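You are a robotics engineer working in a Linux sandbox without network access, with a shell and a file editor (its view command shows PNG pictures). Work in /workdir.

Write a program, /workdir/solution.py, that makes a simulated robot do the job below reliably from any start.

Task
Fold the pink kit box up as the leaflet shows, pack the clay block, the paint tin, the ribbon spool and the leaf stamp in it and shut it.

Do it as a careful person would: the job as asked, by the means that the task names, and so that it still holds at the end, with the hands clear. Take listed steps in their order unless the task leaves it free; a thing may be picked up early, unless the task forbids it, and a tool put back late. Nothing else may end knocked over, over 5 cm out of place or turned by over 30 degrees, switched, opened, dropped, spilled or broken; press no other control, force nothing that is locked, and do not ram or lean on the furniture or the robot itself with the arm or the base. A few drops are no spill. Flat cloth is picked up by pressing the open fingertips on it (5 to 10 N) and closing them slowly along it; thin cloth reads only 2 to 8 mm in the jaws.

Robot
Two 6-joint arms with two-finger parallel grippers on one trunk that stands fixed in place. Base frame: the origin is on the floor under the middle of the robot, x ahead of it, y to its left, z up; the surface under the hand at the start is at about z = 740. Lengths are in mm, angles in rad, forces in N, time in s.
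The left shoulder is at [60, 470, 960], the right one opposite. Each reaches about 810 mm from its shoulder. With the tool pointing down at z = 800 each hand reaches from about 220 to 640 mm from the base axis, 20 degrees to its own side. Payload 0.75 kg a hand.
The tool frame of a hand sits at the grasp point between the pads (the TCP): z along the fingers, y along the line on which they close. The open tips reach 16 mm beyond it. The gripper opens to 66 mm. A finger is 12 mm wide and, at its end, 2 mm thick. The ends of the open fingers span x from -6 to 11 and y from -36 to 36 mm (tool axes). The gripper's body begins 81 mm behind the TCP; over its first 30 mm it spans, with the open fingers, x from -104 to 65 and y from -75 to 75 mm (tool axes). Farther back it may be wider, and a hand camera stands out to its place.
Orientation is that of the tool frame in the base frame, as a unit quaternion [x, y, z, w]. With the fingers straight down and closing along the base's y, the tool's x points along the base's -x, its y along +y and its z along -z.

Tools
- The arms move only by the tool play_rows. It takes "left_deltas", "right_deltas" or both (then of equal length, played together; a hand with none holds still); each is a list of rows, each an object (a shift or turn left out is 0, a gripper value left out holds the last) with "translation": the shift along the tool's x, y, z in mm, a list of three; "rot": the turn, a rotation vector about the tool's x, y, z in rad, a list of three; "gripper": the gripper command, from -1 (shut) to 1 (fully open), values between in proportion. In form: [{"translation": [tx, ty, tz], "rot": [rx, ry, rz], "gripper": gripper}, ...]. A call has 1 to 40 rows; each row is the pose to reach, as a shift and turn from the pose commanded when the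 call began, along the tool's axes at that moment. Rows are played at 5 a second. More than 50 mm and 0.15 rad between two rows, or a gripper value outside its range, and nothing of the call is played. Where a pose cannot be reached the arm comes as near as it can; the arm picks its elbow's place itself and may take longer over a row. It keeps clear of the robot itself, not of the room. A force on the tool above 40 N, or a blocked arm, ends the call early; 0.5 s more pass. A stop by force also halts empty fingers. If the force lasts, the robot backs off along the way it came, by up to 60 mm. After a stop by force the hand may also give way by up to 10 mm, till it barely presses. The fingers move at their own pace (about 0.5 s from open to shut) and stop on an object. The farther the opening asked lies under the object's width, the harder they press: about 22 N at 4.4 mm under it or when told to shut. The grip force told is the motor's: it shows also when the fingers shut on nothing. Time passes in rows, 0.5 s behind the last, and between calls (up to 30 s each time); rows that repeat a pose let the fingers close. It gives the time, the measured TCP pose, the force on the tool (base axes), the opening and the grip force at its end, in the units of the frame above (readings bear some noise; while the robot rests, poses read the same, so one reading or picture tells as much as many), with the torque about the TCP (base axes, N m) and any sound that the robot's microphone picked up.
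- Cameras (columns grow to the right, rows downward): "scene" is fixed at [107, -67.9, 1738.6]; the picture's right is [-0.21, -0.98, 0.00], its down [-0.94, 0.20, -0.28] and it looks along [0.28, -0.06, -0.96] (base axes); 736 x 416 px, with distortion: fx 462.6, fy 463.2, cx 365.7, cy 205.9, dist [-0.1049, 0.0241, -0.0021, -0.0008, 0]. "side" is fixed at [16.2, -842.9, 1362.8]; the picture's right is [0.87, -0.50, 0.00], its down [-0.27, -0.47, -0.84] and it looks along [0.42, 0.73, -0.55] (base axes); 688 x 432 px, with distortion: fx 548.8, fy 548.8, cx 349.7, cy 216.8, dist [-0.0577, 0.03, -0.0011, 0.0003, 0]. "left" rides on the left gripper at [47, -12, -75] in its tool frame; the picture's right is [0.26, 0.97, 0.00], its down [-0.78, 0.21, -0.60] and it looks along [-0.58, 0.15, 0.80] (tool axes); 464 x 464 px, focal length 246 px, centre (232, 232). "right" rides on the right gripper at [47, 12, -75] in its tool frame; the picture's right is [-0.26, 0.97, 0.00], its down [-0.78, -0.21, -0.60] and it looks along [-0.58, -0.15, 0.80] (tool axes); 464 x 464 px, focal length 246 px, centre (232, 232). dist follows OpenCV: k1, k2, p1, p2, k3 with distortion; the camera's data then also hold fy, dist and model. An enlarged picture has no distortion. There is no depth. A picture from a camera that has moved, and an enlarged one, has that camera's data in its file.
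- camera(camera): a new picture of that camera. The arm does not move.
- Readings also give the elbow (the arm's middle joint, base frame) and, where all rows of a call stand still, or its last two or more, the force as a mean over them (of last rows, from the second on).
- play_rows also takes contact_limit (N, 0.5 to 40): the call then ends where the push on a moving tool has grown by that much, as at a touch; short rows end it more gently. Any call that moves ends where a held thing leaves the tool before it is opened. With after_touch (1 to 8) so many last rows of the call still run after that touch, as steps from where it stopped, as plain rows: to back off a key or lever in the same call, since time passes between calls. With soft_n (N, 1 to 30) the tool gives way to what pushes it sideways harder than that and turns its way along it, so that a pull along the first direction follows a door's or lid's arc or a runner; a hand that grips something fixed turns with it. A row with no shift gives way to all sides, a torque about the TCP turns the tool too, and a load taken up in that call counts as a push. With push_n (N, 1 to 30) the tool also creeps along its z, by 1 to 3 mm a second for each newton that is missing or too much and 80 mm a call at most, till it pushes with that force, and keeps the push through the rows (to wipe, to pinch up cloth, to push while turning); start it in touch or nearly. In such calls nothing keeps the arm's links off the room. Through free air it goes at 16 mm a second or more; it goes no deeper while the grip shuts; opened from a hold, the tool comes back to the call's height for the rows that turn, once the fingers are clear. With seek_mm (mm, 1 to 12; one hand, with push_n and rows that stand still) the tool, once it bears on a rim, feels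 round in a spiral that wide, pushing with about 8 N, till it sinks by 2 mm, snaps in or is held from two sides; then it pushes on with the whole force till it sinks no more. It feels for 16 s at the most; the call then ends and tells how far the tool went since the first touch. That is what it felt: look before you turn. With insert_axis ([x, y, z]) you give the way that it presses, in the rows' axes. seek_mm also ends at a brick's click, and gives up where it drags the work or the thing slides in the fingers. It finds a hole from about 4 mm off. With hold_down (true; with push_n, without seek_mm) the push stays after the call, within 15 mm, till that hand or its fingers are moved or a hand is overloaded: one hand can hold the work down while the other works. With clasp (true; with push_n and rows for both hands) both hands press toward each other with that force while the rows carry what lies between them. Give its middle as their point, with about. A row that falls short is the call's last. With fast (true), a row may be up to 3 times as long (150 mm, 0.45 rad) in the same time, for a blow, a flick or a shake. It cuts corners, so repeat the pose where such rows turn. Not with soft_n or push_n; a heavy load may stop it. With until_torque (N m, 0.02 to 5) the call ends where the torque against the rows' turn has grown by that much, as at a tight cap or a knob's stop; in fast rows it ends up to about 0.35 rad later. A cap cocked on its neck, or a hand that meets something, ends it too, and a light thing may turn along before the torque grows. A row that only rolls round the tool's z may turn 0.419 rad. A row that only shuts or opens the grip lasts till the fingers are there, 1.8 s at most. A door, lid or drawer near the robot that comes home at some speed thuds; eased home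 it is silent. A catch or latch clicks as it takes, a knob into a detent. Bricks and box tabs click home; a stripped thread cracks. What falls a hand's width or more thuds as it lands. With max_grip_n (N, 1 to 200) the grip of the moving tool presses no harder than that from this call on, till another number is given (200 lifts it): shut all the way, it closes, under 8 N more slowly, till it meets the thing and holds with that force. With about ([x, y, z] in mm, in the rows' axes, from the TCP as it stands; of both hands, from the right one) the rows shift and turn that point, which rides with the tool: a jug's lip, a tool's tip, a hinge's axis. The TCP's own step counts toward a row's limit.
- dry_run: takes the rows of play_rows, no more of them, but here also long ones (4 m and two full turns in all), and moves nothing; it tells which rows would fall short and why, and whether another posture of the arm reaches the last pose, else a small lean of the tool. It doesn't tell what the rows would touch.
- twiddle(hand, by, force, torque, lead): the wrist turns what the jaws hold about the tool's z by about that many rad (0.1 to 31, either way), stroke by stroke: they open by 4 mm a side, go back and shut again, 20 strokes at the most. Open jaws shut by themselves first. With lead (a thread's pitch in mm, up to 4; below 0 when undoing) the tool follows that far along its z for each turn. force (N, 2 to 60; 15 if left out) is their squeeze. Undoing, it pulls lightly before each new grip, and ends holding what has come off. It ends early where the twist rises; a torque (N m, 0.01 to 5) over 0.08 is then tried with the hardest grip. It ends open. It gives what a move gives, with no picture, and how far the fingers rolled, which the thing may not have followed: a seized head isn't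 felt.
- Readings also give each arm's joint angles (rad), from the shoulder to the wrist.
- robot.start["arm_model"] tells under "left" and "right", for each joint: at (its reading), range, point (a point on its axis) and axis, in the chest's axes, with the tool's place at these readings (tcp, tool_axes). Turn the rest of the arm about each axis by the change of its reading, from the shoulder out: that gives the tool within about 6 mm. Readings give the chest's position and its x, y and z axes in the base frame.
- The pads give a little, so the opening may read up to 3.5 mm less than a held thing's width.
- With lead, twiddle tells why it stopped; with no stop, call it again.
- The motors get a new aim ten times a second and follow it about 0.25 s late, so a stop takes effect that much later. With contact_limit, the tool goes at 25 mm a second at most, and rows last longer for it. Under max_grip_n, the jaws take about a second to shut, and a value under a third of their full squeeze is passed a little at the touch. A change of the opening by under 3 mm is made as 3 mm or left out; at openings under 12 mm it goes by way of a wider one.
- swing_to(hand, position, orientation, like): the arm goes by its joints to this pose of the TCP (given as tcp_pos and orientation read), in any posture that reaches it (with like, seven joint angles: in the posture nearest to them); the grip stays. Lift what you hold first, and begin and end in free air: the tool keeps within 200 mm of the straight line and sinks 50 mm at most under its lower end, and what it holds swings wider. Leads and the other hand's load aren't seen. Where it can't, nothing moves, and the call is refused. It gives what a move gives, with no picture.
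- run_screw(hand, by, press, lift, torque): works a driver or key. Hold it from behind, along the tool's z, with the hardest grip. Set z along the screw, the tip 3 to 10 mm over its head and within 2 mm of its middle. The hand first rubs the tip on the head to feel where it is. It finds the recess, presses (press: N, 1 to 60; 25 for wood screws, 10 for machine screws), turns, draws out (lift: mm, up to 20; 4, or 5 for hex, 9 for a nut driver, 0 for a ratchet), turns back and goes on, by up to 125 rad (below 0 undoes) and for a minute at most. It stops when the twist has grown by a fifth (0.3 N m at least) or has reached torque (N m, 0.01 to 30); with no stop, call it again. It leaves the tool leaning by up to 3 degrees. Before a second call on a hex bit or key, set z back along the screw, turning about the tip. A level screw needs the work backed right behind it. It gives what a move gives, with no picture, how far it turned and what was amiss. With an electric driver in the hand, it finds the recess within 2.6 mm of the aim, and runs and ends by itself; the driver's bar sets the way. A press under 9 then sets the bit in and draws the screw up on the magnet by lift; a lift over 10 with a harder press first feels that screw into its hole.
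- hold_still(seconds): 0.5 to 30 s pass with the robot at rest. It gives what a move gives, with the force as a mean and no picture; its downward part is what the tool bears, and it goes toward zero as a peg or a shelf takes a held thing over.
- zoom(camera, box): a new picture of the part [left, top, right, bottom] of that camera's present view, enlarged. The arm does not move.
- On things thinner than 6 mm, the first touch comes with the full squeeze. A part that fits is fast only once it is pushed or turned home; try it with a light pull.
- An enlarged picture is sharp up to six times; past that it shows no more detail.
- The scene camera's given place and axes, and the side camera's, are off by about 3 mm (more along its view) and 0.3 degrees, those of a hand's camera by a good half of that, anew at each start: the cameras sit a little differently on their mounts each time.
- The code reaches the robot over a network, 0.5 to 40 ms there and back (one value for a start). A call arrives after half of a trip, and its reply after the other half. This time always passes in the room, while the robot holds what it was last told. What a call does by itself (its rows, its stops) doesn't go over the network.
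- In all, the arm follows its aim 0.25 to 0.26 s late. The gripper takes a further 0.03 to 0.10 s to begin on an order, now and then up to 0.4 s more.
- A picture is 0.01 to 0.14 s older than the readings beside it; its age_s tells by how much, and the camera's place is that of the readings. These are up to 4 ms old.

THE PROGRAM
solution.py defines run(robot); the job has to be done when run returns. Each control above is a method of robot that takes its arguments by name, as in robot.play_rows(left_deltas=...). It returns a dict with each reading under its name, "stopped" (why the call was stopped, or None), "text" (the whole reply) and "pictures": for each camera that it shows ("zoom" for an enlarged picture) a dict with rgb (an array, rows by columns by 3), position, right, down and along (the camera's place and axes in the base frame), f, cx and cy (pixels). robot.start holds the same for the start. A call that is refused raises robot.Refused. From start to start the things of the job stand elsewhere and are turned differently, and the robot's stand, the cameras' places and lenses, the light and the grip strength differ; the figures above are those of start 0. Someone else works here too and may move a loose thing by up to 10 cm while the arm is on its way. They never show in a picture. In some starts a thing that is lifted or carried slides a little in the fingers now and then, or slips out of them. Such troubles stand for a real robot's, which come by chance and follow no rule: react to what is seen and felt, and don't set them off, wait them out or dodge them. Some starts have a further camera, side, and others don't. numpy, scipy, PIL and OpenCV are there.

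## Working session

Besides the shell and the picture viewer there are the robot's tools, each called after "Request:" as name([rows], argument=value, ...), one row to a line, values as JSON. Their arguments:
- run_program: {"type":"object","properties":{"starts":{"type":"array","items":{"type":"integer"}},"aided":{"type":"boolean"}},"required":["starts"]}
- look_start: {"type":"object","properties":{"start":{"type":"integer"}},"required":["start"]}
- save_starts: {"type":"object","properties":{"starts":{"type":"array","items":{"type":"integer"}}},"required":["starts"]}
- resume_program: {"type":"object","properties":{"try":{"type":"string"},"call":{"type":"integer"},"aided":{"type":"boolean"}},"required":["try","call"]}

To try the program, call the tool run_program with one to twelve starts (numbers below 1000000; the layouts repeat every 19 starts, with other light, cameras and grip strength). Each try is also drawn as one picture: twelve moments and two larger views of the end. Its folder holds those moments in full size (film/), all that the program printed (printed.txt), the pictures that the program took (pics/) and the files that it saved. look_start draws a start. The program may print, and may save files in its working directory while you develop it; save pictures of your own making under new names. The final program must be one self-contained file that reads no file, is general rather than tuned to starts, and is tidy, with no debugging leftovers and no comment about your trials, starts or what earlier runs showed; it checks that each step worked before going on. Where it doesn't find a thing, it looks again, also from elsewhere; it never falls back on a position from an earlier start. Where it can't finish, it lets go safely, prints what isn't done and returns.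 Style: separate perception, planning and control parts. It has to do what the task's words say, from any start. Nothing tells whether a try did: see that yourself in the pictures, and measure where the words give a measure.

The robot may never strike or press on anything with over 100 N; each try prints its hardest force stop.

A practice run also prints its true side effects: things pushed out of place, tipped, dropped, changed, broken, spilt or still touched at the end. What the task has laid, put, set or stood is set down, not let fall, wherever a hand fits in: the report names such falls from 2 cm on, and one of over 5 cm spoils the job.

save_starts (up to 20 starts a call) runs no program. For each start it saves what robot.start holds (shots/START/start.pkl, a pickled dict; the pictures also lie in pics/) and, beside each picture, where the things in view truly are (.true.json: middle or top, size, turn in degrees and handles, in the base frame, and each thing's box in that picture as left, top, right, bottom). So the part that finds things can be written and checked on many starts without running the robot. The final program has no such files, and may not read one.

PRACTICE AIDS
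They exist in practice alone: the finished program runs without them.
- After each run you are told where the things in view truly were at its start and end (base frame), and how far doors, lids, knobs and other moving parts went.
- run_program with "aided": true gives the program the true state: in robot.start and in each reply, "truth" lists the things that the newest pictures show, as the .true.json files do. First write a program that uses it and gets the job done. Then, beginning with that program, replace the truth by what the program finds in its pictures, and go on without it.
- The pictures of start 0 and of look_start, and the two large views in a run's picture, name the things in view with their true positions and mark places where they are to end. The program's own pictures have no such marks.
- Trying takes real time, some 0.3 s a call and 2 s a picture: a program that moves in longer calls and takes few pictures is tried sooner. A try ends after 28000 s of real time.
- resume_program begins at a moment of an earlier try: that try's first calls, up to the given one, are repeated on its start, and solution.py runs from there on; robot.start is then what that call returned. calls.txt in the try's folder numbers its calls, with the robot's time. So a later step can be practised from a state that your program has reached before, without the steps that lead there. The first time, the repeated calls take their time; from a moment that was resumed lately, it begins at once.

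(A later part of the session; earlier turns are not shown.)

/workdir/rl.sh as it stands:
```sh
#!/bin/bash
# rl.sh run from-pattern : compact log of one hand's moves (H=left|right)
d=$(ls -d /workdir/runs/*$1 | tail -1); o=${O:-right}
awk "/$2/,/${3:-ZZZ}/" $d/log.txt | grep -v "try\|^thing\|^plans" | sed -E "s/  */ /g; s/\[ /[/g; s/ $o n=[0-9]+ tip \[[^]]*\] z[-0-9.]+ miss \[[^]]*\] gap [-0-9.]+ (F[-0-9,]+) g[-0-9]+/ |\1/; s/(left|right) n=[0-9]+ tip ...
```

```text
truly, at the start (base frame, mm): pink kit box middle [301.0, -93.0, 741.0], turned 125.0 degrees; clay block middle [422.0, 122.0, 749.0], turned -45.0 degrees; pink kit box inside top [300.0, -94.0, 743.0], turned 125.0 degrees; paint tin middle [507.0, 63.0, 749.0], turned -158.0 degrees; ribbon spool middle [435.0, -231.0, 749.0], turned -169.0 degrees; leaf stamp middle [621.0, -104.0, 749.0], turned -129.0 degrees; pink kit box left side middle [365.0, -183.0, 741.0], turned to 0.0 degrees (shut 90.0, open 0.0); pink kit box left back ear middle [271.0, -250.0, 741.0], turned to 0.0 degrees (shut 90.0, open 0.0); pink kit box left front ear middle [461.0, -116.0, 741.0], turned to -0.0 degrees (shut 90.0, open 0.0); pink kit box back wall middle [206.0, -160.0, 741.0], turned to -0.0 degrees (shut 90.0, open 0.0); pink kit box front wall middle [396.0, -26.0, 741.0], turned to -0.0 degrees (shut 90.0, open 0.0); pink kit box right front ear middle [333.0, 65.0, 741.0], turned to -0.0 degrees (shut 90.0, open 0.0); pink kit box wall top middle [418.0, -10.0, 741.0], turned to -0.0 degrees (shut 90.0, open 0.0); pink kit box right side middle [237.0, -3.0, 741.0], turned to 0.0 degrees (shut 90.0, open 0.0); leaflet middle [490.0, -468.0, 873.0], turned -142.0 degrees; pink kit box inner wall middle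 [440.0, 5.0, 741.0], turned to 0.0 degrees (shut 90.0, open 0.0)
truly, at the end (base frame, mm): pink kit box middle [373.0, -35.0, 741.0], turned 129.0 degrees; clay block middle [534.0, 242.0, 749.0], turned -94.0 degrees; pink kit box inside top [372.0, -37.0, 743.0], turned 129.0 degrees; paint tin middle [461.0, 209.0, 749.0], turned -127.0 degrees; ribbon spool middle [462.0, -287.0, 749.0], turned -169.0 degrees; leaf stamp middle [621.0, -104.0, 749.0], turned -129.0 degrees; pink kit box right front ear middle [407.0, 70.0, 769.0], turned to 81.2 degrees (shut 90.0, open 0.0); pink kit box left lid wing middle [258.0, -258.0, 742.0], turned to 0.6 degrees (shut 90.0, open 0.0); leaflet middle [490.0, -468.0, 873.0], turned -142.0 degrees; pink kit box right side middle [317.0, 34.0, 765.0], turned to 82.5 degrees (shut 90.0, open 0.0); pink kit box left back ear middle [340.0, -178.0, 765.0], turned to -0.2 degrees (shut 90.0, open 0.0); pink kit box inner wall middle [449.0, 26.0, 793.0], turned to 57.0 degrees (shut 90.0, open 0.0); pink kit box wall top middle [467.0, 41.0, 782.0], turned to 53.0 degrees (shut 90.0, open 0.0); pink kit box lid middle [198.0, -178.0, 742.0], turned to -0.1 degrees (shut 90.0, open 0.0); pink kit box front wall middle [456.0, 32.0, 760.0], turned to 50.8 degrees (shut 90.0, open 0.0); pink kit box back wall middle [283.0, -108.0, 742.0], turned to 0.0 degrees (shut 90.0, open 0.0)
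truly, parts that move: pink kit box left side turns from 90 (shut) to 0 (open) degrees: 0 at the start, 0 to 140.1 on the way, 82.8 at the end; pink kit box left back ear turns from 90 (shut) to 0 (open) degrees: 0 at the start, -11.6 to 0.2 on the way, -0.2 at the end; pink kit box left front ear turns from 90 (shut) to 0 (open) degrees: -0 at the start, -11.7 to 113.8 on the way, 81.5 at the end; pink kit box back wall turns from 90 (shut) to 0 (open) degrees: -0 at the start, -0 to 1.9 on the way, 0 at the end; pink kit box front wall turns from 90 (shut) to 0 (open) degrees: -0 at the start, -0.1 to 90.7 on the way, 50.8 at the end; pink kit box right front ear turns from 90 (shut) to 0 (open) degrees: -0 at the start, -0.5 to 117.8 on the way, 81.2 at the end; pink kit box wall top turns from 90 (shut) to 0 (open) degrees: -0 at the start, -0 to 96.2 on the way, 53 at the end; pink kit box right side turns from 90 (shut) to 0 (open) degrees: 0 at the start, 0 to 134.3 on the way, 82.5 at the end
setting the clay block aside: the clay block is not in the grip
rolling the front wall over: a move ended early: stopped in row 2 (left hand): the force on the tool passed its limit at 40 N (the readings are from after the stop); the commanded pose is now the measured one
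rolling the front wall over: a move ended early: stopped in row 2 (left hand): the force on the tool passed its limit at 40 N (the readings are from after the stop); the commanded pose is now the measured one
rolling the front wall over: a move ended early: stopped in row 1 (left hand): the force on the tool passed its limit at 44 N (the readings are from after the stop); the commanded pose is now the measured one
rolling the front wall over: a move ended early: stopped in row 1 (left hand): the force on the tool passed its limit at 46 N (the readings are from after the stop); the commanded pose is now the measured one
rolling the front wall over: a move ended early: stopped in row 1 (left hand): the force on the tool passed its limit at 40 N (the readings are from after the stop); the commanded pose is now the measured one
rolling the front wall over: a move ended early: stopped in row 2 (left hand): the force on the tool passed its limit at 40 N (the readings are from after the stop); the commanded pose is now the measured one
rolling the front wall over did not work
FAILED in roll #391 t=768 box [238.  287.8] 39.1 err [-1.2 -0.2  0.1] front=51/51 top=54/53 inner=53/57 side+=83/82 side-=81/83 frontE+=77/81 frontE-=71/82

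start 7: the program ran to its end; ended at 785 s after 401 calls; force stops 6, the hardest at 50 N; side effects: none; picture: runs/065_start7/film.png
truly, at the start (base frame, mm): pink kit box middle [286.0, -116.0, 741.0], turned 118.0 degrees; clay block middle [396.0, 90.0, 749.0], turned -16.0 degrees; pink kit box inside top [285.0, -117.0, 743.0], turned 118.0 degrees; paint tin middle [514.0, -10.0, 749.0], turned -152.0 degrees; ribbon spool middle [568.0, -139.0, 749.0], turned -172.0 degrees; leaf stamp middle [624.0, -59.0, 749.0], turned -100.0 degrees; pink kit box left side middle [338.0, -214.0, 741.0], turned to 0.0 degrees (shut 90.0, open 0.0); pink kit box left front ear middle [442.0, -159.0, 741.0], turned to -0.0 degrees (shut 90.0, open 0.0); pink kit box left back ear middle [236.0, -268.0, 741.0], turned to 0.0 degrees (shut 90.0, open 0.0); pink kit box front wall middle [389.0, -62.0, 741.0], turned to -0.0 degrees (shut 90.0, open 0.0); pink kit box wall top middle [413.0, -49.0, 741.0], turned to -0.0 degrees (shut 90.0, open 0.0); leaflet middle [577.0, -365.0, 873.0], turned -131.0 degrees; pink kit box inner wall middle [437.0, -37.0, 741.0], turned to 0.0 degrees (shut 90.0, open 0.0); pink kit box back wall middle [184.0, -170.0, 741.0], turned to -0.0 degrees (shut 90.0, open 0.0); pink kit box right side middle [235.0, -18.0, 741.0], turned to 0.0 degrees (shut 90.0, open 0.0); pink kit box right front ear middle [339.0, 37.0, 741.0], turned to -0.0 degrees (shut 90.0, open 0.0)
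truly, at the end (base frame, mm): pink kit box middle [372.0, -30.0, 742.0], turned 131.0 degrees; clay block middle [528.0, 253.0, 749.0], turned 15.0 degrees; pink kit box inside top [370.0, -31.0, 743.0], turned 131.0 degrees; paint tin middle [525.0, -206.0, 749.0], turned 118.0 degrees; ribbon spool middle [467.0, -268.0, 749.0], turned 68.0 degrees; leaf stamp middle [624.0, -59.0, 749.0], turned -100.0 degrees; pink kit box right front ear middle [402.0, 80.0, 771.0], turned to 77.3 degrees (shut 90.0, open 0.0); pink kit box left lid wing middle [263.0, -256.0, 742.0], turned to 0.5 degrees (shut 90.0, open 0.0); pink kit box right side middle [312.0, 39.0, 765.0], turned to 77.9 degrees (shut 90.0, open 0.0); pink kit box left back ear middle [344.0, -175.0, 765.0], turned to -0.8 degrees (shut 90.0, open 0.0); pink kit box inner wall middle [448.0, 36.0, 795.0], turned to 59.4 degrees (shut 90.0, open 0.0); pink kit box wall top middle [464.0, 50.0, 782.0], turned to 44.4 degrees (shut 90.0, open 0.0); pink kit box lid middle [200.0, -178.0, 741.0], turned to 0.0 degrees (shut 90.0, open 0.0); pink kit box front wall middle [453.0, 40.0, 760.0], turned to 49.8 degrees (shut 90.0, open 0.0); leaflet middle [577.0, -365.0, 873.0], turned -131.0 degrees; pink kit box back wall middle [284.0, -106.0, 741.0], turned to -0.0 degrees (shut 90.0, open 0.0)
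truly, parts that move: pink kit box left side turns from 90 (shut) to 0 (open) degrees: 0 at the start, 0 to 134.8 on the way, 77.3 at the end; pink kit box left front ear turns from 90 (shut) to 0 (open) degrees: -0 at the start, -1.2 to 115.4 on the way, 76.8 at the end; pink kit box left back ear turns from 90 (shut) to 0 (open) degrees: 0 at the start, -1.1 to 0.1 on the way, -0.8 at the end; pink kit box front wall turns from 90 (shut) to 0 (open) degrees: -0 at the start, -0.1 to 91.8 on the way, 49.8 at the end; pink kit box wall top turns from 90 (shut) to 0 (open) degrees: -0 at the start, -0 to 77.4 on the way, 44.4 at the end; pink kit box inner wall turns from 90 (shut) to 0 (open) degrees: 0 at the start, 0 to 110.9 on the way, 59.4 at the end; pink kit box back wall turns from 90 (shut) to 0 (open) degrees: -0 at the start, -0 to 2.2 on the way, -0 at the end; pink kit box right side turns from 90 (shut) to 0 (open) degrees: 0 at the start, 0 to 132 on the way, 77.9 at the end
rolling the front wall over: a move ended early: stopped in row 2 (left hand): the force on the tool passed its limit at 46 N (the readings are from after the stop); the commanded pose is now the measured one
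rolling the front wall over: a move ended early: stopped in row 2 (left hand): the force on the tool passed its limit at 50 N (the readings are from after the stop); the commanded pose is now the measured one
rolling the front wall over: a move ended early: stopped in row 1 (left hand): the force on the tool passed its limit at 47 N (the readings are from after the stop); the commanded pose is now the measured one
rolling the front wall over: a move ended early: stopped in row 1 (left hand): the force on the tool passed its limit at 45 N (the readings are from after the stop); the commanded pose is now the measured one
rolling the front wall over: a move ended early: stopped in row 1 (left hand): the force on the tool passed its limit at 49 N (the readings are from after the stop); the commanded pose is now the measured one
rolling the front wall over: a move ended early: stopped in row 1 (left hand): the force on the tool passed its limit at 44 N (the readings are from after the stop); the commanded pose is now the measured one
rolling the front wall over did not work
FAILED in roll #401 t=785 box [238.6 286.3] 40.3 err [-0.8 -3.7 -0.7] front=46/50 top=60/44 inner=43/59 side+=78/78 side-=76/77 frontE+=71/77 frontE-=71/77

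start 8: the program ran to its end; ended at 759 s after 388 calls; force stops 6, the hardest at 57 N; side effects: none; picture: runs/065_start8/film.png
truly, at the start (base frame, mm): pink kit box middle [308.0, -152.0, 741.0], turned 115.0 degrees; clay block middle [473.0, 78.0, 749.0], turned -78.0 degrees; pink kit box inside top [307.0, -153.0, 743.0], turned 115.0 degrees; paint tin middle [593.0, -47.0, 749.0], turned -110.0 degrees; ribbon spool middle [630.0, -222.0, 749.0], turned -129.0 degrees; leaf stamp middle [657.0, -131.0, 749.0], turned -100.0 degrees; pink kit box right front ear middle [369.0, -3.0, 741.0], turned to -0.0 degrees (shut 90.0, open 0.0); pink kit box left side middle [355.0, -253.0, 741.0], turned to 0.0 degrees (shut 90.0, open 0.0); leaflet middle [443.0, -480.0, 873.0], turned -139.0 degrees; pink kit box left front ear middle [461.0, -204.0, 741.0], turned to -0.0 degrees (shut 90.0, open 0.0); pink kit box right side middle [262.0, -52.0, 741.0], turned to 0.0 degrees (shut 90.0, open 0.0); pink kit box front wall middle [414.0, -104.0, 741.0], turned to -0.0 degrees (shut 90.0, open 0.0); pink kit box left back ear middle [250.0, -301.0, 741.0], turned to 0.0 degrees (shut 90.0, open 0.0); pink kit box wall top middle [438.0, -93.0, 741.0], turned to -0.0 degrees (shut 90.0, open 0.0); pink kit box inner wall middle [463.0, -81.0, 741.0], turned to 0.0 degrees (shut 90.0, open 0.0); pink kit box back wall middle [203.0, -201.0, 741.0], turned to -0.0 degrees (shut 90.0, open 0.0)
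truly, at the end (base frame, mm): pink kit box middle [370.0, -29.0, 741.0], turned 127.0 degrees; clay block middle [589.0, 212.0, 749.0], turned 12.0 degrees; pink kit box inside top [368.0, -30.0, 743.0], turned 127.0 degrees; paint tin middle [555.0, -207.0, 749.0], turned -139.0 degrees; ribbon spool middle [630.0, -222.0, 749.0], turned -129.0 degrees; leaf stamp middle [657.0, -131.0, 749.0], turned -100.0 degrees; leaflet middle [443.0, -480.0, 873.0], turned -139.0 degrees; pink kit box right front ear middle [407.0, 79.0, 771.0], turned to 76.7 degrees (shut 90.0, open 0.0); pink kit box left lid wing middle [246.0, -247.0, 742.0], turned to 1.3 degrees (shut 90.0, open 0.0); pink kit box right side middle [315.0, 45.0, 765.0], turned to 77.3 degrees (shut 90.0, open 0.0); pink kit box inner wall middle [451.0, 32.0, 795.0], turned to 60.9 degrees (shut 90.0, open 0.0); pink kit box wall top middle [468.0, 45.0, 782.0], turned to 43.1 degrees (shut 90.0, open 0.0); pink kit box left back ear middle [332.0, -171.0, 765.0], turned to -1.0 degrees (shut 90.0, open 0.0); pink kit box front wall middle [456.0, 36.0, 760.0], turned to 49.6 degrees (shut 90.0, open 0.0); pink kit box lid middle [188.0, -164.0, 742.0], turned to -0.1 degrees (shut 90.0, open 0.0); pink kit box right back ear middle [222.0, -24.0, 765.0], turned to 0.2 degrees (shut 90.0, open 0.0)
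truly, parts that move: pink kit box right front ear turns from 90 (shut) to 0 (open) degrees: -0 at the start, -0 to 114.1 on the way, 76.7 at the end; pink kit box left side turns from 90 (shut) to 0 (open) degrees: 0 at the start, 0 to 136.9 on the way, 77.3 at the end; pink kit box left front ear turns from 90 (shut) to 0 (open) degrees: -0 at the start, -4.6 to 111.5 on the way, 76.7 at the end; pink kit box right side turns from 90 (shut) to 0 (open) degrees: 0 at the start, 0 to 130.5 on the way, 77.3 at the end; pink kit box front wall turns from 90 (shut) to 0 (open) degrees: -0 at the start, -0.1 to 91.7 on the way, 49.6 at the end; pink kit box left back ear turns from 90 (shut) to 0 (open) degrees: 0 at the start, -4.6 to 0.5 on the way, -1 at the end; pink kit box wall top turns from 90 (shut) to 0 (open) degrees: -0 at the start, -0 to 75.3 on the way, 43.1 at the end; pink kit box inner wall turns from 90 (shut) to 0 (open) degrees: 0 at the start, 0 to 110.8 on the way, 60.9 at the end
rolling the front wall over: a move ended early: stopped in row 2 (left hand): the force on the tool passed its limit at 50 N (the readings are from after the stop); the commanded pose is now the measured one
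rolling the front wall over: a move ended early: stopped in row 2 (left hand): the force on the tool passed its limit at 45 N (the readings are from after the stop); the commanded pose is now the measured one
rolling the front wall over: a move ended early: stopped in row 1 (left hand): the force on the tool passed its limit at 42 N (the readings are from after the stop); the commanded pose is now the measured one
rolling the front wall over: a move ended early: stopped in row 1 (left hand): the force on the tool passed its limit at 42 N (the readings are from after the stop); the commanded pose is now the measured one
rolling the front wall over: a move ended early: stopped in row 1 (left hand): the force on the tool passed its limit at 46 N (the readings are from after the stop); the commanded pose is now the measured one
rolling the front wall over: a move ended early: stopped in row 1 (left hand): the force on the tool passed its limit at 57 N (the readings are from after the stop); the commanded pose is now the measured one
rolling the front wall over did not work
FAILED in roll #388 t=759 box [247.4 281.9] 37.1 err [4.2 4.6 0.1] front=47/50 top=56/43 inner=46/61 side+=77/77 side-=75/77 frontE+=69/77 frontE-=66/77

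start 9: the program ran to its end; ended at 776 s after 395 calls; force stops 6, the hardest at 53 N; side effects: none; picture: runs/065_start9/film.png
truly, at the start (base frame, mm): pink kit box middle [322.0, -91.0, 741.0], turned 139.0 degrees; clay block middle [455.0, 97.0, 749.0], turned -38.0 degrees; pink kit box inside top [321.0, -92.0, 743.0], turned 139.0 degrees; paint tin middle [577.0, 16.0, 749.0], turned -161.0 degrees; ribbon spool middle [551.0, -223.0, 749.0], turned -117.0 degrees; leaf stamp middle [611.0, -95.0, 749.0], turned -103.0 degrees; leaflet middle [398.0, -483.0, 873.0], turned -144.0 degrees; pink kit box right front ear middle [316.0, 70.0, 741.0], turned to -0.0 degrees (shut 90.0, open 0.0); pink kit box inner wall middle [434.0, 37.0, 741.0], turned to 0.0 degrees (shut 90.0, open 0.0); pink kit box wall top middle [416.0, 17.0, 741.0], turned to -0.0 degrees (shut 90.0, open 0.0); pink kit box front wall middle [398.0, -4.0, 741.0], turned to -0.0 degrees (shut 90.0, open 0.0); pink kit box right side middle [239.0, -18.0, 741.0], turned to 0.0 degrees (shut 90.0, open 0.0); pink kit box left lid wing middle [246.0, -330.0, 741.0], turned to 0.0 degrees (shut 90.0, open 0.0); pink kit box left back ear middle [329.0, -250.0, 741.0], turned to 0.0 degrees (shut 90.0, open 0.0); pink kit box left front ear middle [482.0, -76.0, 741.0], turned to -0.0 degrees (shut 90.0, open 0.0); pink kit box left side middle [405.0, -164.0, 741.0], turned to 0.0 degrees (shut 90.0, open 0.0)
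truly, at the end (base frame, mm): pink kit box middle [375.0, -34.0, 742.0], turned 128.0 degrees; clay block middle [534.0, 240.0, 749.0], turned -100.0 degrees; pink kit box inside top [373.0, -35.0, 743.0], turned 128.0 degrees; paint tin middle [600.0, 172.0, 749.0], turned -131.0 degrees; ribbon spool middle [551.0, -223.0, 749.0], turned -117.0 degrees; leaf stamp middle [611.0, -95.0, 749.0], turned -103.0 degrees; leaflet middle [398.0, -483.0, 873.0], turned -144.0 degrees; pink kit box right front ear middle [410.0, 74.0, 771.0], turned to 77.6 degrees (shut 90.0, open 0.0); pink kit box left lid wing middle [256.0, -255.0, 742.0], turned to 0.5 degrees (shut 90.0, open 0.0); pink kit box right side middle [318.0, 38.0, 765.0], turned to 78.5 degrees (shut 90.0, open 0.0); pink kit box left back ear middle [341.0, -178.0, 765.0], turned to -1.0 degrees (shut 90.0, open 0.0); pink kit box inner wall middle [454.0, 28.0, 795.0], turned to 60.2 degrees (shut 90.0, open 0.0); pink kit box wall top middle [471.0, 41.0, 782.0], turned to 44.1 degrees (shut 90.0, open 0.0); pink kit box front wall middle [459.0, 32.0, 760.0], turned to 49.5 degrees (shut 90.0, open 0.0); pink kit box lid middle [196.0, -174.0, 741.0], turned to 0.0 degrees (shut 90.0, open 0.0); pink kit box back wall middle [283.0, -106.0, 742.0], turned to -0.0 degrees (shut 90.0, open 0.0)
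truly, parts that move: pink kit box right front ear turns from 90 (shut) to 0 (open) degrees: -0 at the start, -0.1 to 115.9 on the way, 77.6 at the end; pink kit box inner wall turns from 90 (shut) to 0 (open) degrees: 0 at the start, 0 to 110.7 on the way, 60.2 at the end; pink kit box wall top turns from 90 (shut) to 0 (open) degrees: -0 at the start, -0 to 77.7 on the way, 44.1 at the end; pink kit box front wall turns from 90 (shut) to 0 (open) degrees: -0 at the start, -0.1 to 91.7 on the way, 49.5 at the end; pink kit box right side turns from 90 (shut) to 0 (open) degrees: 0 at the start, 0 to 133.3 on the way, 78.5 at the end; pink kit box left lid wing turns from 90 (shut) to 0 (open) degrees: 0 at the start, 0 to 0.6 on the way, 0.5 at the end; pink kit box left back ear turns from 90 (shut) to 0 (open) degrees: 0 at the start, -3.1 to 0.2 on the way, -1 at the end; pink kit box left front ear turns from 90 (shut) to 0 (open) degrees: -0 at the start, -3.1 to 117.5 on the way, 76.8 at the end
rolling the front wall over: a move ended early: stopped in row 2 (left hand): the force on the tool passed its limit at 40 N (the readings are from after the stop); the commanded pose is now the measured one
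rolling the front wall over: a move ended early: stopped in row 1 (left hand): the force on the tool passed its limit at 44 N (the readings are from after the stop); the commanded pose is now the measured one
rolling the front wall over: a move ended early: stopped in row 1 (left hand): the force on the tool passed its limit at 49 N (the readings are from after the stop); the commanded pose is now the measured one
rolling the front wall over: a move ended early: stopped in row 1 (left hand): the force on the tool passed its limit at 44 N (the readings are from after the stop); the commanded pose is now the measured one
rolling the front wall over: a move ended early: stopped in row 1 (left hand): the force on the tool passed its limit at 49 N (the readings are from after the stop); the commanded pose is now the measured one
rolling the front wall over: a move ended early: stopped in row 1 (left hand): the force on the tool passed its limit at 53 N (the readings are from after the stop); the commanded pose is now the measured one
rolling the front wall over did not work
FAILED in roll #395 t=776 box [240.  286.7] 37.9 err [-2.6  1.  -0.1] front=44/50 top=66/44 inner=43/60 side+=79/78 side-=76/78 frontE+=70/78 frontE-=67/77

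start 10: the program ran to its end; ended at 797 s after 419 calls; force stops 6, the hardest at 51 N; side effects: none; picture: runs/065_start10/film.png
truly, at the start (base frame, mm): pink kit box middle [317.0, -192.0, 741.0], turned 124.0 degrees; clay block middle [432.0, 104.0, 749.0], turned -62.0 degrees; pink kit box inside top [315.0, -193.0, 743.0], turned 124.0 degrees; paint tin middle [535.0, 40.0, 749.0], turned -97.0 degrees; ribbon spool middle [527.0, -194.0, 749.0], turned -135.0 degrees; leaf stamp middle [596.0, -161.0, 749.0], turned -142.0 degrees; pink kit box left side middle [378.0, -284.0, 741.0], turned to 0.0 degrees (shut 90.0, open 0.0); pink kit box right front ear middle [353.0, -35.0, 741.0], turned to -0.0 degrees (shut 90.0, open 0.0); pink kit box back wall middle [220.0, -256.0, 741.0], turned to 0.0 degrees (shut 90.0, open 0.0); pink kit box left back ear middle [282.0, -348.0, 741.0], turned to 0.0 degrees (shut 90.0, open 0.0); pink kit box front wall middle [413.0, -127.0, 741.0], turned to -0.0 degrees (shut 90.0, open 0.0); leaflet middle [393.0, -472.0, 873.0], turned -132.0 degrees; pink kit box left front ear middle [476.0, -218.0, 742.0], turned to 0.0 degrees (shut 90.0, open 0.0); pink kit box right side middle [255.0, -100.0, 741.0], turned to 0.0 degrees (shut 90.0, open 0.0); pink kit box wall top middle [436.0, -112.0, 741.0], turned to -0.0 degrees (shut 90.0, open 0.0); pink kit box inner wall middle [458.0, -97.0, 741.0], turned to -0.0 degrees (shut 90.0, open 0.0)
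truly, at the end (base frame, mm): pink kit box middle [352.0, -16.0, 741.0], turned 129.0 degrees; clay block middle [525.0, 243.0, 749.0], turned -92.0 degrees; pink kit box inside top [351.0, -17.0, 743.0], turned 129.0 degrees; paint tin middle [594.0, 179.0, 749.0], turned -66.0 degrees; ribbon spool middle [587.0, -264.0, 749.0], turned -166.0 degrees; leaf stamp middle [596.0, -161.0, 749.0], turned -142.0 degrees; leaflet middle [393.0, -472.0, 873.0], turned -132.0 degrees; pink kit box right front ear middle [385.0, 94.0, 771.0], turned to 76.0 degrees (shut 90.0, open 0.0); pink kit box right side middle [294.0, 56.0, 765.0], turned to 77.0 degrees (shut 90.0, open 0.0); pink kit box left lid wing middle [237.0, -238.0, 742.0], turned to 0.5 degrees (shut 90.0, open 0.0); pink kit box inner wall middle [431.0, 49.0, 796.0], turned to 58.4 degrees (shut 90.0, open 0.0); pink kit box wall top middle [448.0, 62.0, 781.0], turned to 43.8 degrees (shut 90.0, open 0.0); pink kit box front wall middle [435.0, 52.0, 760.0], turned to 48.7 degrees (shut 90.0, open 0.0); pink kit box left back ear middle [321.0, -160.0, 765.0], turned to -0.9 degrees (shut 90.0, open 0.0); pink kit box lid middle [176.0, -158.0, 741.0], turned to -0.0 degrees (shut 90.0, open 0.0); pink kit box left front ear middle [467.0, -6.0, 772.0], turned to 75.1 degrees (shut 90.0, open 0.0)
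truly, parts that move: pink kit box left side turns from 90 (shut) to 0 (open) degrees: 0 at the start, 0 to 136 on the way, 75.7 at the end; pink kit box right front ear turns from 90 (shut) to 0 (open) degrees: -0 at the start, -0 to 105.8 on the way, 76 at the end; pink kit box back wall turns from 90 (shut) to 0 (open) degrees: 0 at the start, 0 to 2.5 on the way, -0 at the end; pink kit box left back ear turns from 90 (shut) to 0 (open) degrees: 0 at the start, -3.8 to 0.6 on the way, -0.9 at the end; pink kit box front wall turns from 90 (shut) to 0 (open) degrees: -0 at the start, -0.1 to 94.7 on the way, 48.7 at the end; pink kit box left front ear turns from 90 (shut) to 0 (open) degrees: 0 at the start, -3.8 to 105.9 on the way, 75.1 at the end; pink kit box right side turns from 90 (shut) to 0 (open) degrees: 0 at the start, 0 to 130.5 on the way, 77 at the end; pink kit box wall top turns from 90 (shut) to 0 (open) degrees: -0 at the start, -0 to 77.7 on the way, 43.8 at the end
rolling the front wall over: a move ended early: stopped in row 1 (left hand): the force on the tool passed its limit at 51 N (the readings are from after the stop); the commanded pose is now the measured one
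rolling the front wall over: a move ended early: stopped in row 1 (left hand): the force on the tool passed its limit at 51 N (the readings are from after the stop); the commanded pose is now the measured one
rolling the front wall over: a move ended early: stopped in row 1 (left hand): the force on the tool passed its limit at 49 N (the readings are from after the stop); the commanded pose is now the measured one
rolling the front wall over: a move ended early: stopped in row 1 (left hand): the force on the tool passed its limit at 51 N (the readings are from after the stop); the commanded pose is now the measured one
rolling the front wall over: a move ended early: stopped in row 2 (left hand): the force on the tool passed its limit at 44 N (the readings are from after the stop); the commanded pose is now the measured one
rolling the front wall over: a move ended early: stopped in row 1 (left hand): the force on the tool passed its limit at 51 N (the readings are from after the stop); the commanded pose is now the measured one
rolling the front wall over did not work
FAILED in roll #419 t=797 box [241.8 264. ] 38.9 err [ 5.7  0.3 -0.1] front=46/49 top=56/44 inner=44/58 side+=77/77 side-=74/76 frontE+=69/76 frontE-=71/75

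start 11: the program ran to its end; ended at 788 s after 415 calls; force stops 6, the hardest at 54 N; side effects: none; picture: runs/065_start11/film.png
truly, at the start (base frame, mm): pink kit box middle [334.0, -234.0, 741.0], turned 155.0 degrees; clay block middle [505.0, 86.0, 749.0], turned -42.0 degrees; pink kit box inside top [333.0, -236.0, 743.0], turned 155.0 degrees; paint tin middle [425.0, 1.0, 749.0], turned -160.0 degrees; ribbon spool middle [527.0, -194.0, 749.0], turned -135.0 degrees; leaf stamp middle [558.0, -113.0, 749.0], turned -96.0 degrees; pink kit box inner wall middle [405.0, -80.0, 741.0], turned to 0.0 degrees (shut 90.0, open 0.0); leaflet middle [598.0, -358.0, 873.0], turned -130.0 degrees; pink kit box right front ear middle [283.0, -81.0, 741.0], turned to -0.0 degrees (shut 90.0, open 0.0); pink kit box wall top middle [394.0, -104.0, 741.0], turned to -0.0 degrees (shut 90.0, open 0.0); pink kit box front wall middle [382.0, -129.0, 741.0], turned to -0.0 degrees (shut 90.0, open 0.0); pink kit box left side middle [434.0, -281.0, 741.0], turned to 0.0 degrees (shut 90.0, open 0.0); pink kit box left back ear middle [385.0, -385.0, 741.0], turned to 0.0 degrees (shut 90.0, open 0.0); pink kit box back wall middle [285.0, -339.0, 741.0], turned to -0.0 degrees (shut 90.0, open 0.0); pink kit box left lid wing middle [328.0, -485.0, 741.0], turned to 0.0 degrees (shut 90.0, open 0.0); pink kit box left front ear middle [483.0, -174.0, 741.0], turned to -0.0 degrees (shut 90.0, open 0.0)
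truly, at the end (base frame, mm): pink kit box middle [372.0, -37.0, 741.0], turned 131.0 degrees; clay block middle [570.0, 223.0, 749.0], turned -11.0 degrees; pink kit box inside top [371.0, -38.0, 743.0], turned 131.0 degrees; paint tin middle [606.0, 155.0, 749.0], turned -129.0 degrees; ribbon spool middle [542.0, -223.0, 749.0], turned -135.0 degrees; leaf stamp middle [582.0, -143.0, 749.0], turned -125.0 degrees; pink kit box left lid wing middle [264.0, -262.0, 742.0], turned to 0.4 degrees (shut 90.0, open 0.0); pink kit box right front ear middle [403.0, 73.0, 771.0], turned to 77.7 degrees (shut 90.0, open 0.0); pink kit box right side middle [313.0, 33.0, 765.0], turned to 78.3 degrees (shut 90.0, open 0.0); pink kit box left back ear middle [345.0, -181.0, 765.0], turned to -1.0 degrees (shut 90.0, open 0.0); pink kit box inner wall middle [449.0, 29.0, 795.0], turned to 60.1 degrees (shut 90.0, open 0.0); pink kit box wall top middle [465.0, 43.0, 782.0], turned to 44.3 degrees (shut 90.0, open 0.0); pink kit box lid middle [201.0, -184.0, 741.0], turned to -0.0 degrees (shut 90.0, open 0.0); pink kit box front wall middle [454.0, 33.0, 760.0], turned to 49.9 degrees (shut 90.0, open 0.0); pink kit box back wall middle [284.0, -112.0, 741.0], turned to 0.0 degrees (shut 90.0, open 0.0); leaflet middle [598.0, -358.0, 873.0], turned -130.0 degrees
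truly, parts that move: pink kit box inner wall turns from 90 (shut) to 0 (open) degrees: 0 at the start, 0 to 111.6 on the way, 60.1 at the end; pink kit box right front ear turns from 90 (shut) to 0 (open) degrees: -0 at the start, -0.1 to 107.2 on the way, 77.7 at the end; pink kit box wall top turns from 90 (shut) to 0 (open) degrees: -0 at the start, -0 to 77.4 on the way, 44.3 at the end; pink kit box front wall turns from 90 (shut) to 0 (open) degrees: -0 at the start, -0.1 to 91.5 on the way, 49.9 at the end; pink kit box left side turns from 90 (shut) to 0 (open) degrees: 0 at the start, 0 to 135.6 on the way, 77.8 at the end; pink kit box left back ear turns from 90 (shut) to 0 (open) degrees: 0 at the start, -2.7 to 0.2 on the way, -1 at the end; pink kit box back wall turns from 90 (shut) to 0 (open) degrees: -0 at the start, -0 to 2.5 on the way, 0 at the end; pink kit box left lid wing turns from 90 (shut) to 0 (open) degrees: 0 at the start, 0 to 0.5 on the way, 0.4 at the end
rolling the front wall over: a move ended early: stopped in row 1 (left hand): the force on the tool passed its limit at 48 N (the readings are from after the stop); the commanded pose is now the measured one
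rolling the front wall over: a move ended early: stopped in row 2 (left hand): the force on the tool passed its limit at 43 N (the readings are from after the stop); the commanded pose is now the measured one
rolling the front wall over: a move ended early: stopped in row 1 (left hand): the force on the tool passed its limit at 49 N (the readings are from after the stop); the commanded pose is now the measured one
rolling the front wall over: a move ended early: stopped in row 1 (left hand): the force on the tool passed its limit at 45 N (the readings are from after the stop); the commanded pose is now the measured one
rolling the front wall over: a move ended early: stopped in row 1 (left hand): the force on the tool passed its limit at 45 N (the readings are from after the stop); the commanded pose is now the measured one
rolling the front wall over: a move ended early: stopped in row 1 (left hand): the force on the tool passed its limit at 54 N (the readings are from after the stop); the commanded pose is now the measured one
rolling the front wall over did not work
FAILED in roll #415 t=788 box [236.7 290.2] 40.2 err [ 0.6 -0.8 -0.8] front=47/50 top=58/44 inner=41/60 side+=80/78 side-=75/78 frontE+=76/78 frontE-=67/77
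```

```bash
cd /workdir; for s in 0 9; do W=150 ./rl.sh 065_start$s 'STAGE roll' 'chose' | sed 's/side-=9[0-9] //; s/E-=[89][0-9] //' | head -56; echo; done
```

```text
STAGE roll
pair ('left', {'along': -42, 'lean': 0, 'flip': -1}) ('right', {'along': -45, 'lean': -20, 'flip': 1})
#138 |F-7,-1,2 side-=67 side+=69 E-=66 E+=67 front=44
#139 [402 197] z87 miss [1 -0 1] gap 53 F-1,5,3 g0 side-=67 side+=69 E-=66 E+=67 front=44
look left 186 0.76 sur 0 [0 -0 0] [-0 -0 -0. ] [-0 -0. 0. -0 0. -0] 
look right 292 0.99 sur 0 [0 -0 0] [-0. 0. 0.] [-0 -0. -0. 0 -0. 0] 
#142 |F-1,0,26 side-=67 side+=69 E-=66 E+=67 front=44
#143 [350 195] z53 miss [-2 -1 -0] gap 57 F2,-6,-5 g0 |F-7,-2,25 side-=66 side+=68 E-=75 E+=76 front=60 top=2
#144 [340 196. ] z56 miss [-3 -1 -1. ] gap 62 F2,-5,-5 g0 |F-5,-0,27 side-=66 side+=68 E-=79 E+=80 front=68 top=2
#145 [329 195] z58 miss [-3 -0 -2. ] gap 65 F2,-6,-5 g0 |F-4,0,26 side-=66 side+=68 E+=84 front=76 top=2
#146 [316 195] z60 miss [-3 0 -4. ] gap 65 F2,-4,-5 g0 |F-5,-0,26 side-=66 side+=68 E+=87 front=84 top=3 inner=2
#147 [314 197] z62 miss [-3 -1. -3. ] gap 65 F2,1,-4 g0 |F-4,-0,25 side-=66 side+=68 E+=88 front=85 top=3 inner=3
#148 |F-12,-2,23 side+=68 E+=88 front=86 top=4 inner=3
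#149 [313 206] z65 miss [-0 -2. 2] gap 65 F2,6,3 g0 |F-15,-2,24 side+=68 E+=88 front=86 top=4 inner=3
#150 [313 214] z63 miss [-2. -2 1] gap 65 F0,6,3 g0 |F-14,-2,23 side+=76 E+=89 front=87 top=4 inner=3
#151 [315 223] z62 miss [-2 -2 0] gap 66 F0,7,3 g1 |F-13,-3,24 side+=88 E+=89 front=86 top=3 inner=3
#152 [302 224] z62 miss [-2 -3 0] gap 62 F3,8,4 g1 |F-15,-5,22 side+=92 E+=90 front=90 top=13 inner=11
#153 [300 223] z59 miss [-2 -2 0] gap 62 F1,8,5 g2 |F-15,-3,22 side+=92 E+=90 front=90 top=21 inner=13
#154 [296 223] z54 miss [-3. -2 -2] gap 59 F2,4,5 g1 |F-12,-3,23 side+=92 E+=90 front=90 top=36 inner=13
#155 [294 222] z50 miss [-1 0 -5] gap 54 F3,3,-1 g0 |F-13,-3,22 side+=91 E+=90 front=90 top=48 inner=13
#156 [295. 222] z50 miss [0 2 -7] gap 55 F2,-2,-2 g0 |F-13,-3,23 side+=91 E+=90 front=90 top=49 inner=12
#157 [294 222] z52 miss [1 3 -7] gap 55 F3,-7,-3 g0 |F-11,-4,23 side+=91 E+=90 front=90 top=48 inner=10
#158 [289 223. ] z50 miss [3 4 -7. ] gap 50 F5,2,-0 g0 |F-8,-3,25 side+=92 E+=90 front=90 top=60 inner=10
#159 [286 223] z49 miss [5 5 -3] gap 46 F4,12,6 g1 |F-11,-3,22 side+=92 E+=90 front=90 top=66 inner=15
#160 [285 224] z48 miss [6 6. -1] gap 47 F6,16,10 g2 |F-11,-3,22 side+=92 E+=90 front=90 top=67 inner=15
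#161 [284 224] z48 miss [7 6 0] gap 47 F6,14,12 g3 |F-12,-4,23 side+=92 E+=90 front=90 top=68 inner=15
#162 [281 224. ] z37 miss [6 6 -0] gap 47 F3,3,10 g3 |F-9,-1,26 side+=92 E+=90 front=90 top=69 inner=34
#163 [282 215] z28 miss [5 4 -0] gap 66 F-1,4,5 g0 |F-7,-2,23 side+=88 E+=90 front=90 top=71 inner=46
#164 [291 216] z27 miss [4 4 -1] gap 66 F-1,5,5 g1 |F-7,-1,22 side+=88 E+=90 front=90 top=72 inner=48
#165 [299 220] z26 miss [4. 6 -3] gap 66 F-0,9,6 g1 |F-7,-2,22 side+=88 E+=90 front=90 top=72 inner=49
#166 [304 227] z26 miss [3 7 -5] gap 66 F-0,10,5 g0 |F-6,-2,22 side+=88 E+=90 front=89 top=72 inner=48
#167 [308 235] z26 miss [3 8 -6] gap 66 F-1,11,3 g0 |F-6,-1,22 side+=88 E+=90 front=89 top=73 inner=46
#168 [310 243] z27 miss [3 9 -6] gap 66 F0,10,3 g0 |F-6,-1,21 side+=88 E+=90 front=89 top=73 inner=44
#169 [299. 244] z27 miss [3 8 -6] gap 44 F6,9,4 g5 |F-7,-2,27 side+=88 E+=90 front=89 top=73 inner=45
T STOP  row 1 (left hand): the held thing left the tool
#170 [301 245] z25 miss [0 0 0] gap 40 F0,1,1 g1 |F-1,-1,6 side+=88 E+=90 front=89 top=74 inner=51
#171 [300 246] z24 miss [3 8. -5. ] gap 40 F4,-5,4 g2 |F-1,-1,13 side+=88 E+=90 front=89 top=74 inner=52
T STOP  row 2 (left hand): the held thing left the tool
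#172 [303 247. ] z22 miss [0 0 0] gap 35 F1,7,-1 g3 |F-4,-1,5 side+=88 E+=90 front=89 top=75 inner=61
#173 [303 246] z21 miss [4 7 -4] gap 35 F4,-6,7 g3 |F-4,-3,10 side+=88 E+=90 front=89 top=75 inner=62
#174 [303 248] z20 miss [5 5 0] gap 35 F5,16,4 g3 |F-4,-2,10 side+=88 E+=90 front=89 top=75 inner=64
#175 [303 247] z16 miss [5 4 -0] gap 35 F1,-11,2 g2 |F-4,-1,11 side+=88 E+=90 front=89 top=75 inner=67
#176 [301 245] z12 miss [4. 3 0] gap 37 F3,-1,6 g4 |F-5,-4,12 side+=88 E+=90 front=89 top=75 inner=69
T STOP  row 1 (left hand): the held thing left the tool
#177 [302 245] z11 miss [-0 -0 0] gap 36 F1,4,-1 g2 |F-3,-1,4 side+=88 E+=90 front=89 top=75 inner=71
#178 [303 245] z12 miss [4 3 5] gap 35 F4,9,5 g2 |F2,-1,10 side+=88 E+=90 front=89 top=75 inner=71
#179 [303 247] z8 miss [5. 2 4] gap 36 F3,6,4 g3 |F2,-1,11 side+=88 E+=90 front=88 top=75 inner=72
T STOP  row 2 (left hand): the held thing left the tool
#180 [307 247] z6 miss [0 0 0] gap 26 F1,6,-1 g3 |F-2,-0,6 side+=88 E+=90 front=88 top=76 inner=84
#181 [306 243] z2 miss [2 3 0] gap 26 F3,-0,2 g3 |F-0,-1,14 side+=88 E+=90 front=88 top=76 inner=84
T STOP  row 2 (left hand): the held thing left the tool
#182 [310 241] z2 miss [-0 0. 0] gap 16 F1,5,-2 g6 |F-4,-1,5 side+=88 E+=90 front=89 top=74 inner=98
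#183 [312. 243] z5 miss [3 4 1. ] gap 16 F5,15,-2 g6 |F0,-2,14 side+=88 E+=90 front=89 top=73 inner=98
#184 [319 247] z10 miss [6 2 4] gap 8 F-6,-8,-12 g18 |F3,-2,14 side+=88 E+=90 front=90 top=69 inner=111 back=2
#185 [317 252] z88 miss [1 -4 14] gap 30 F-0,0,-3 g0 side+=77 E+=77 front=50 top=44 inner=60
#186 |F-1,-0,-4 side-=76 side+=77 E-=76 E+=77 front=50 top=43 inner=59

STAGE roll
pair ('left', {'along': -42, 'lean': 0, 'flip': -1}) ('right', {'along': -45, 'lean': -20, 'flip': 1})
#138 |F-7,-1,2 side-=68 side+=70 E-=66 E+=68 front=45
#139 [404 196] z87 miss [2 1 1] gap 54 F-1,5,2 g0 side-=68 side+=70 E-=66 E+=68 front=45
look left 197 0.83 sur 1 [-0 0. -0] [-0 0 -0] [0 0 -0. 0 -0 -0] 
look right 290 0.99 sur 1 [1. 0 0] [0. -0. 0] [-0 0. -0 0 -0 1] 
#142 |F-0,-1,24 side-=68 side+=70 E-=66 E+=68 front=45
#143 [352 196] z54 miss [-1 -2. 0] gap 57 F2,-6,-5 g1 |F-3,-1,26 side-=67 side+=69 E-=76 E+=77 front=61
#144 [342 194] z56 miss [-2 -0 -0] gap 61 F2,-6,-5 g0 |F-2,-1,26 side-=67 side+=69 E+=80 front=68 top=2
#145 [330 195] z58 miss [-1 -0 -1] gap 66 F2,-5,-3 g0 |F-2,0,25 side-=67 side+=69 E+=84 front=76 top=2
#146 [317 195] z60 miss [-2 0 -2] gap 66 F3,-5,-6 g0 |F-2,-2,25 side-=67 side+=69 E+=88 front=85 top=3 inner=2
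#147 |F-10,-3,21 side+=69 E+=88 front=85 top=3 inner=2
#148 [315 204] z63 miss [-1 -1 0] gap 66 F2,7,3 g0 |F-10,-1,21 side+=69 E+=88 front=86 top=3 inner=3
#149 [316. 213] z62 miss [-2 -1 -0] gap 66 F-0,7,3 g0 |F-11,-2,22 side+=76 E+=88 front=86 top=3 inner=2
#150 [317 222] z61 miss [-2 -0 -1] gap 66 F1,8,3 g0 |F-9,-3,21 side+=88 E+=89 front=85 top=3 inner=2
#151 [304. 223.] z63 miss [-3. -1 -0] gap 62 F2,7,4 g1 |F-13,-5,21 side+=92 E+=90 front=90 top=12 inner=10
#152 [301 222] z59 miss [-2 -1 -0] gap 62 F1,7,6 g2 |F-12,-4,22 side+=92 E+=90 front=90 top=21 inner=13
#153 [298 221] z55 miss [-3 -0 -3] gap 58 F1,10,5 g1 |F-10,-3,22 side+=92 E+=90 front=90 top=36 inner=13
#154 [297. 221] z51 miss [-0 2 -5] gap 54 F3,3,-1 g0 |F-9,-3,25 side+=92 E+=90 front=90 top=48 inner=12
#155 [296 221] z51 miss [0 3 -6] gap 55 F4,-3,-2 g1 |F-8,-2,26 side+=92 E+=90 front=90 top=48 inner=12
#156 [296 221] z52 miss [1 4 -7] gap 55 F5,-6,-3 g0 |F-8,-3,26 side+=92 E+=90 front=90 top=48 inner=12
#157 [290 222] z51 miss [3 4 -5] gap 50 F5,5,0 g1 |F-5,-4,23 side+=92 E+=90 front=90 top=60 inner=10
#158 [287 223] z48 miss [5 5 -2] gap 47 F4,12,6 g1 |F-5,-5,23 side+=92 E+=90 front=90 top=66 inner=18
#159 [286 223] z47 miss [6. 6. -1] gap 47 F5,14,10 g1 |F-5,-5,21 side+=92 E+=90 front=90 top=67 inner=20
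#160 [283 224. ] z37 miss [5 5 -1] gap 48 F3,1,9 g4 |F-6,-5,22 side+=92 E+=90 front=90 top=68 inner=37
#161 [285 214] z29 miss [5 4 -1] gap 66 F-1,5,6 g1 |F-0,-1,22 side+=88 E+=90 front=90 top=70 inner=50
#162 [290 213] z24 miss [0 5 -5] gap 66 F-2,9,4 g0 |F1,-2,23 side+=88 E+=90 front=90 top=70 inner=53
#163 [293 215. ] z26 miss [1 6 -6] gap 66 F-2,8,4 g0 |F0,-2,22 side+=88 E+=90 front=90 top=71 inner=53
#164 [301 219] z27 miss [0 7 -6] gap 66 F-2,8,4 g1 |F0,-1,23 side+=88 E+=90 front=90 top=71 inner=53
#165 [307 227] z26 miss [1 8 -8] gap 65 F-2,12,5 g0 |F1,-1,22 side+=88 E+=90 front=90 top=71 inner=52
#166 [311 236] z27 miss [3 9 -8] gap 66 F-2,11,3 g1 |F0,-1,22 side+=88 E+=90 front=89 top=71 inner=50
#167 [312 244] z28 miss [4 10 -8] gap 65 F-0,11,3 g0 |F1,-1,22 side+=88 E+=90 front=89 top=71 inner=48
T STOP  row 2 (left hand): the held thing left the tool
#168 [299 245] z27 miss [-0 -0 -0] gap 44 F0,-1,1 g2 |F-2,-2,6 side+=88 E+=90 front=88 top=75 inner=47
#169 [298 243] z27 miss [2 8 -9] gap 44 F3,-13,-0 g2 |F-4,-1,11 side+=88 E+=90 front=88 top=75 inner=47
#170 [299 245] z28 miss [2 6 -4. ] gap 42 F3,9,1 g2 |F-6,-1,14 side+=88 E+=90 front=88 top=75 inner=47
#171 [300 246] z27 miss [2 4 -2. ] gap 40 F3,-8,4 g2 |F-4,-1,14 side+=88 E+=90 front=88 top=74 inner=51
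#172 [300 246] z26 miss [3 3. -0] gap 40 F1,-12,1 g1 |F-6,-1,14 side+=88 E+=90 front=88 top=75 inner=51
T STOP  row 2 (left hand): the held thing left the tool
#173 [301 243] z21 miss [0. 0 -0. ] gap 37 F-0,0,2 g2 |F-2,-1,6 side+=88 E+=90 front=88 top=77 inner=60
#174 [301 242] z20 miss [-0 3 -1] gap 37 F-1,-9,4 g2 |F0,-2,8 side+=88 E+=90 front=88 top=77 inner=61
#175 [301 243] z17 miss [-1 1 1] gap 37 F1,11,5 g1 |F-1,-2,10 side+=88 E+=90 front=88 top=77 inner=64
#176 [301 245. ] z17 miss [-2 -0. 2] gap 36 F-1,11,4 g0 |F-1,-2,9 side+=88 E+=90 front=88 top=77 inner=64
#177 [302 247] z12 miss [-1. -2 2] gap 36 F-1,7,4 g1 |F-1,-1,10 side+=88 E+=90 front=88 top=78 inner=69
#178 [302 243] z4 miss [-3 -2 -0] gap 37 F-3,-5,4 g1 |F-1,-3,10 side+=88 E+=89 front=88 top=78 inner=69
T STOP  row 2 (left hand): the held thing left the tool
#179 [306 243] z4 miss [0 0. 0] gap 28 F-2,-2,2 g2 |F-1,-2,3 side+=88 E+=89 front=88 top=76 inner=81
#180 [309 242] z3 miss [-2 0 -1] gap 28 F-3,-0,0 g2 |F-2,-1,9 side+=88 E+=89 front=88 top=76 inner=84
T STOP  row 2 (left hand): the held thing left the tool
#181 [314 245] z11 miss [-0 -0 -0] gap 18 F-1,-3,1 g2 |F-2,-1,5 side+=88 E+=90 front=89 top=67 inner=100
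#182 [315 247] z12 miss [1 -2 5] gap 18 F-1,5,2 g2 |F2,0,12 side+=88 E+=90 front=89 top=68 inner=100
#183 [315 246] z12 miss [2 -3 6] gap 18 F-3,-12,1 g1 |F2,-1,13 side+=88 E+=90 front=89 top=68 inner=100
#184 [321 249] z16 miss [8 1 10] gap 8 F-3,1,-9 g18 |F5,-2,14 side+=88 E+=90 front=90 top=69 inner=111
#185 [319. 254] z88 miss [1 -4 14] gap 30 F0,2,-5 g0 side+=79 E+=78 front=51 top=45 inner=61
#186 |F-2,-1,-4 side-=78 side+=79 E-=77 E+=78 front=50 top=44 inner=60
chose True 4 {'side+': 72, 'side-': 77, 'front ear+': 70, 'front ear-': 67, 'front': 48, 'top': 62, 'inner': 43}
```

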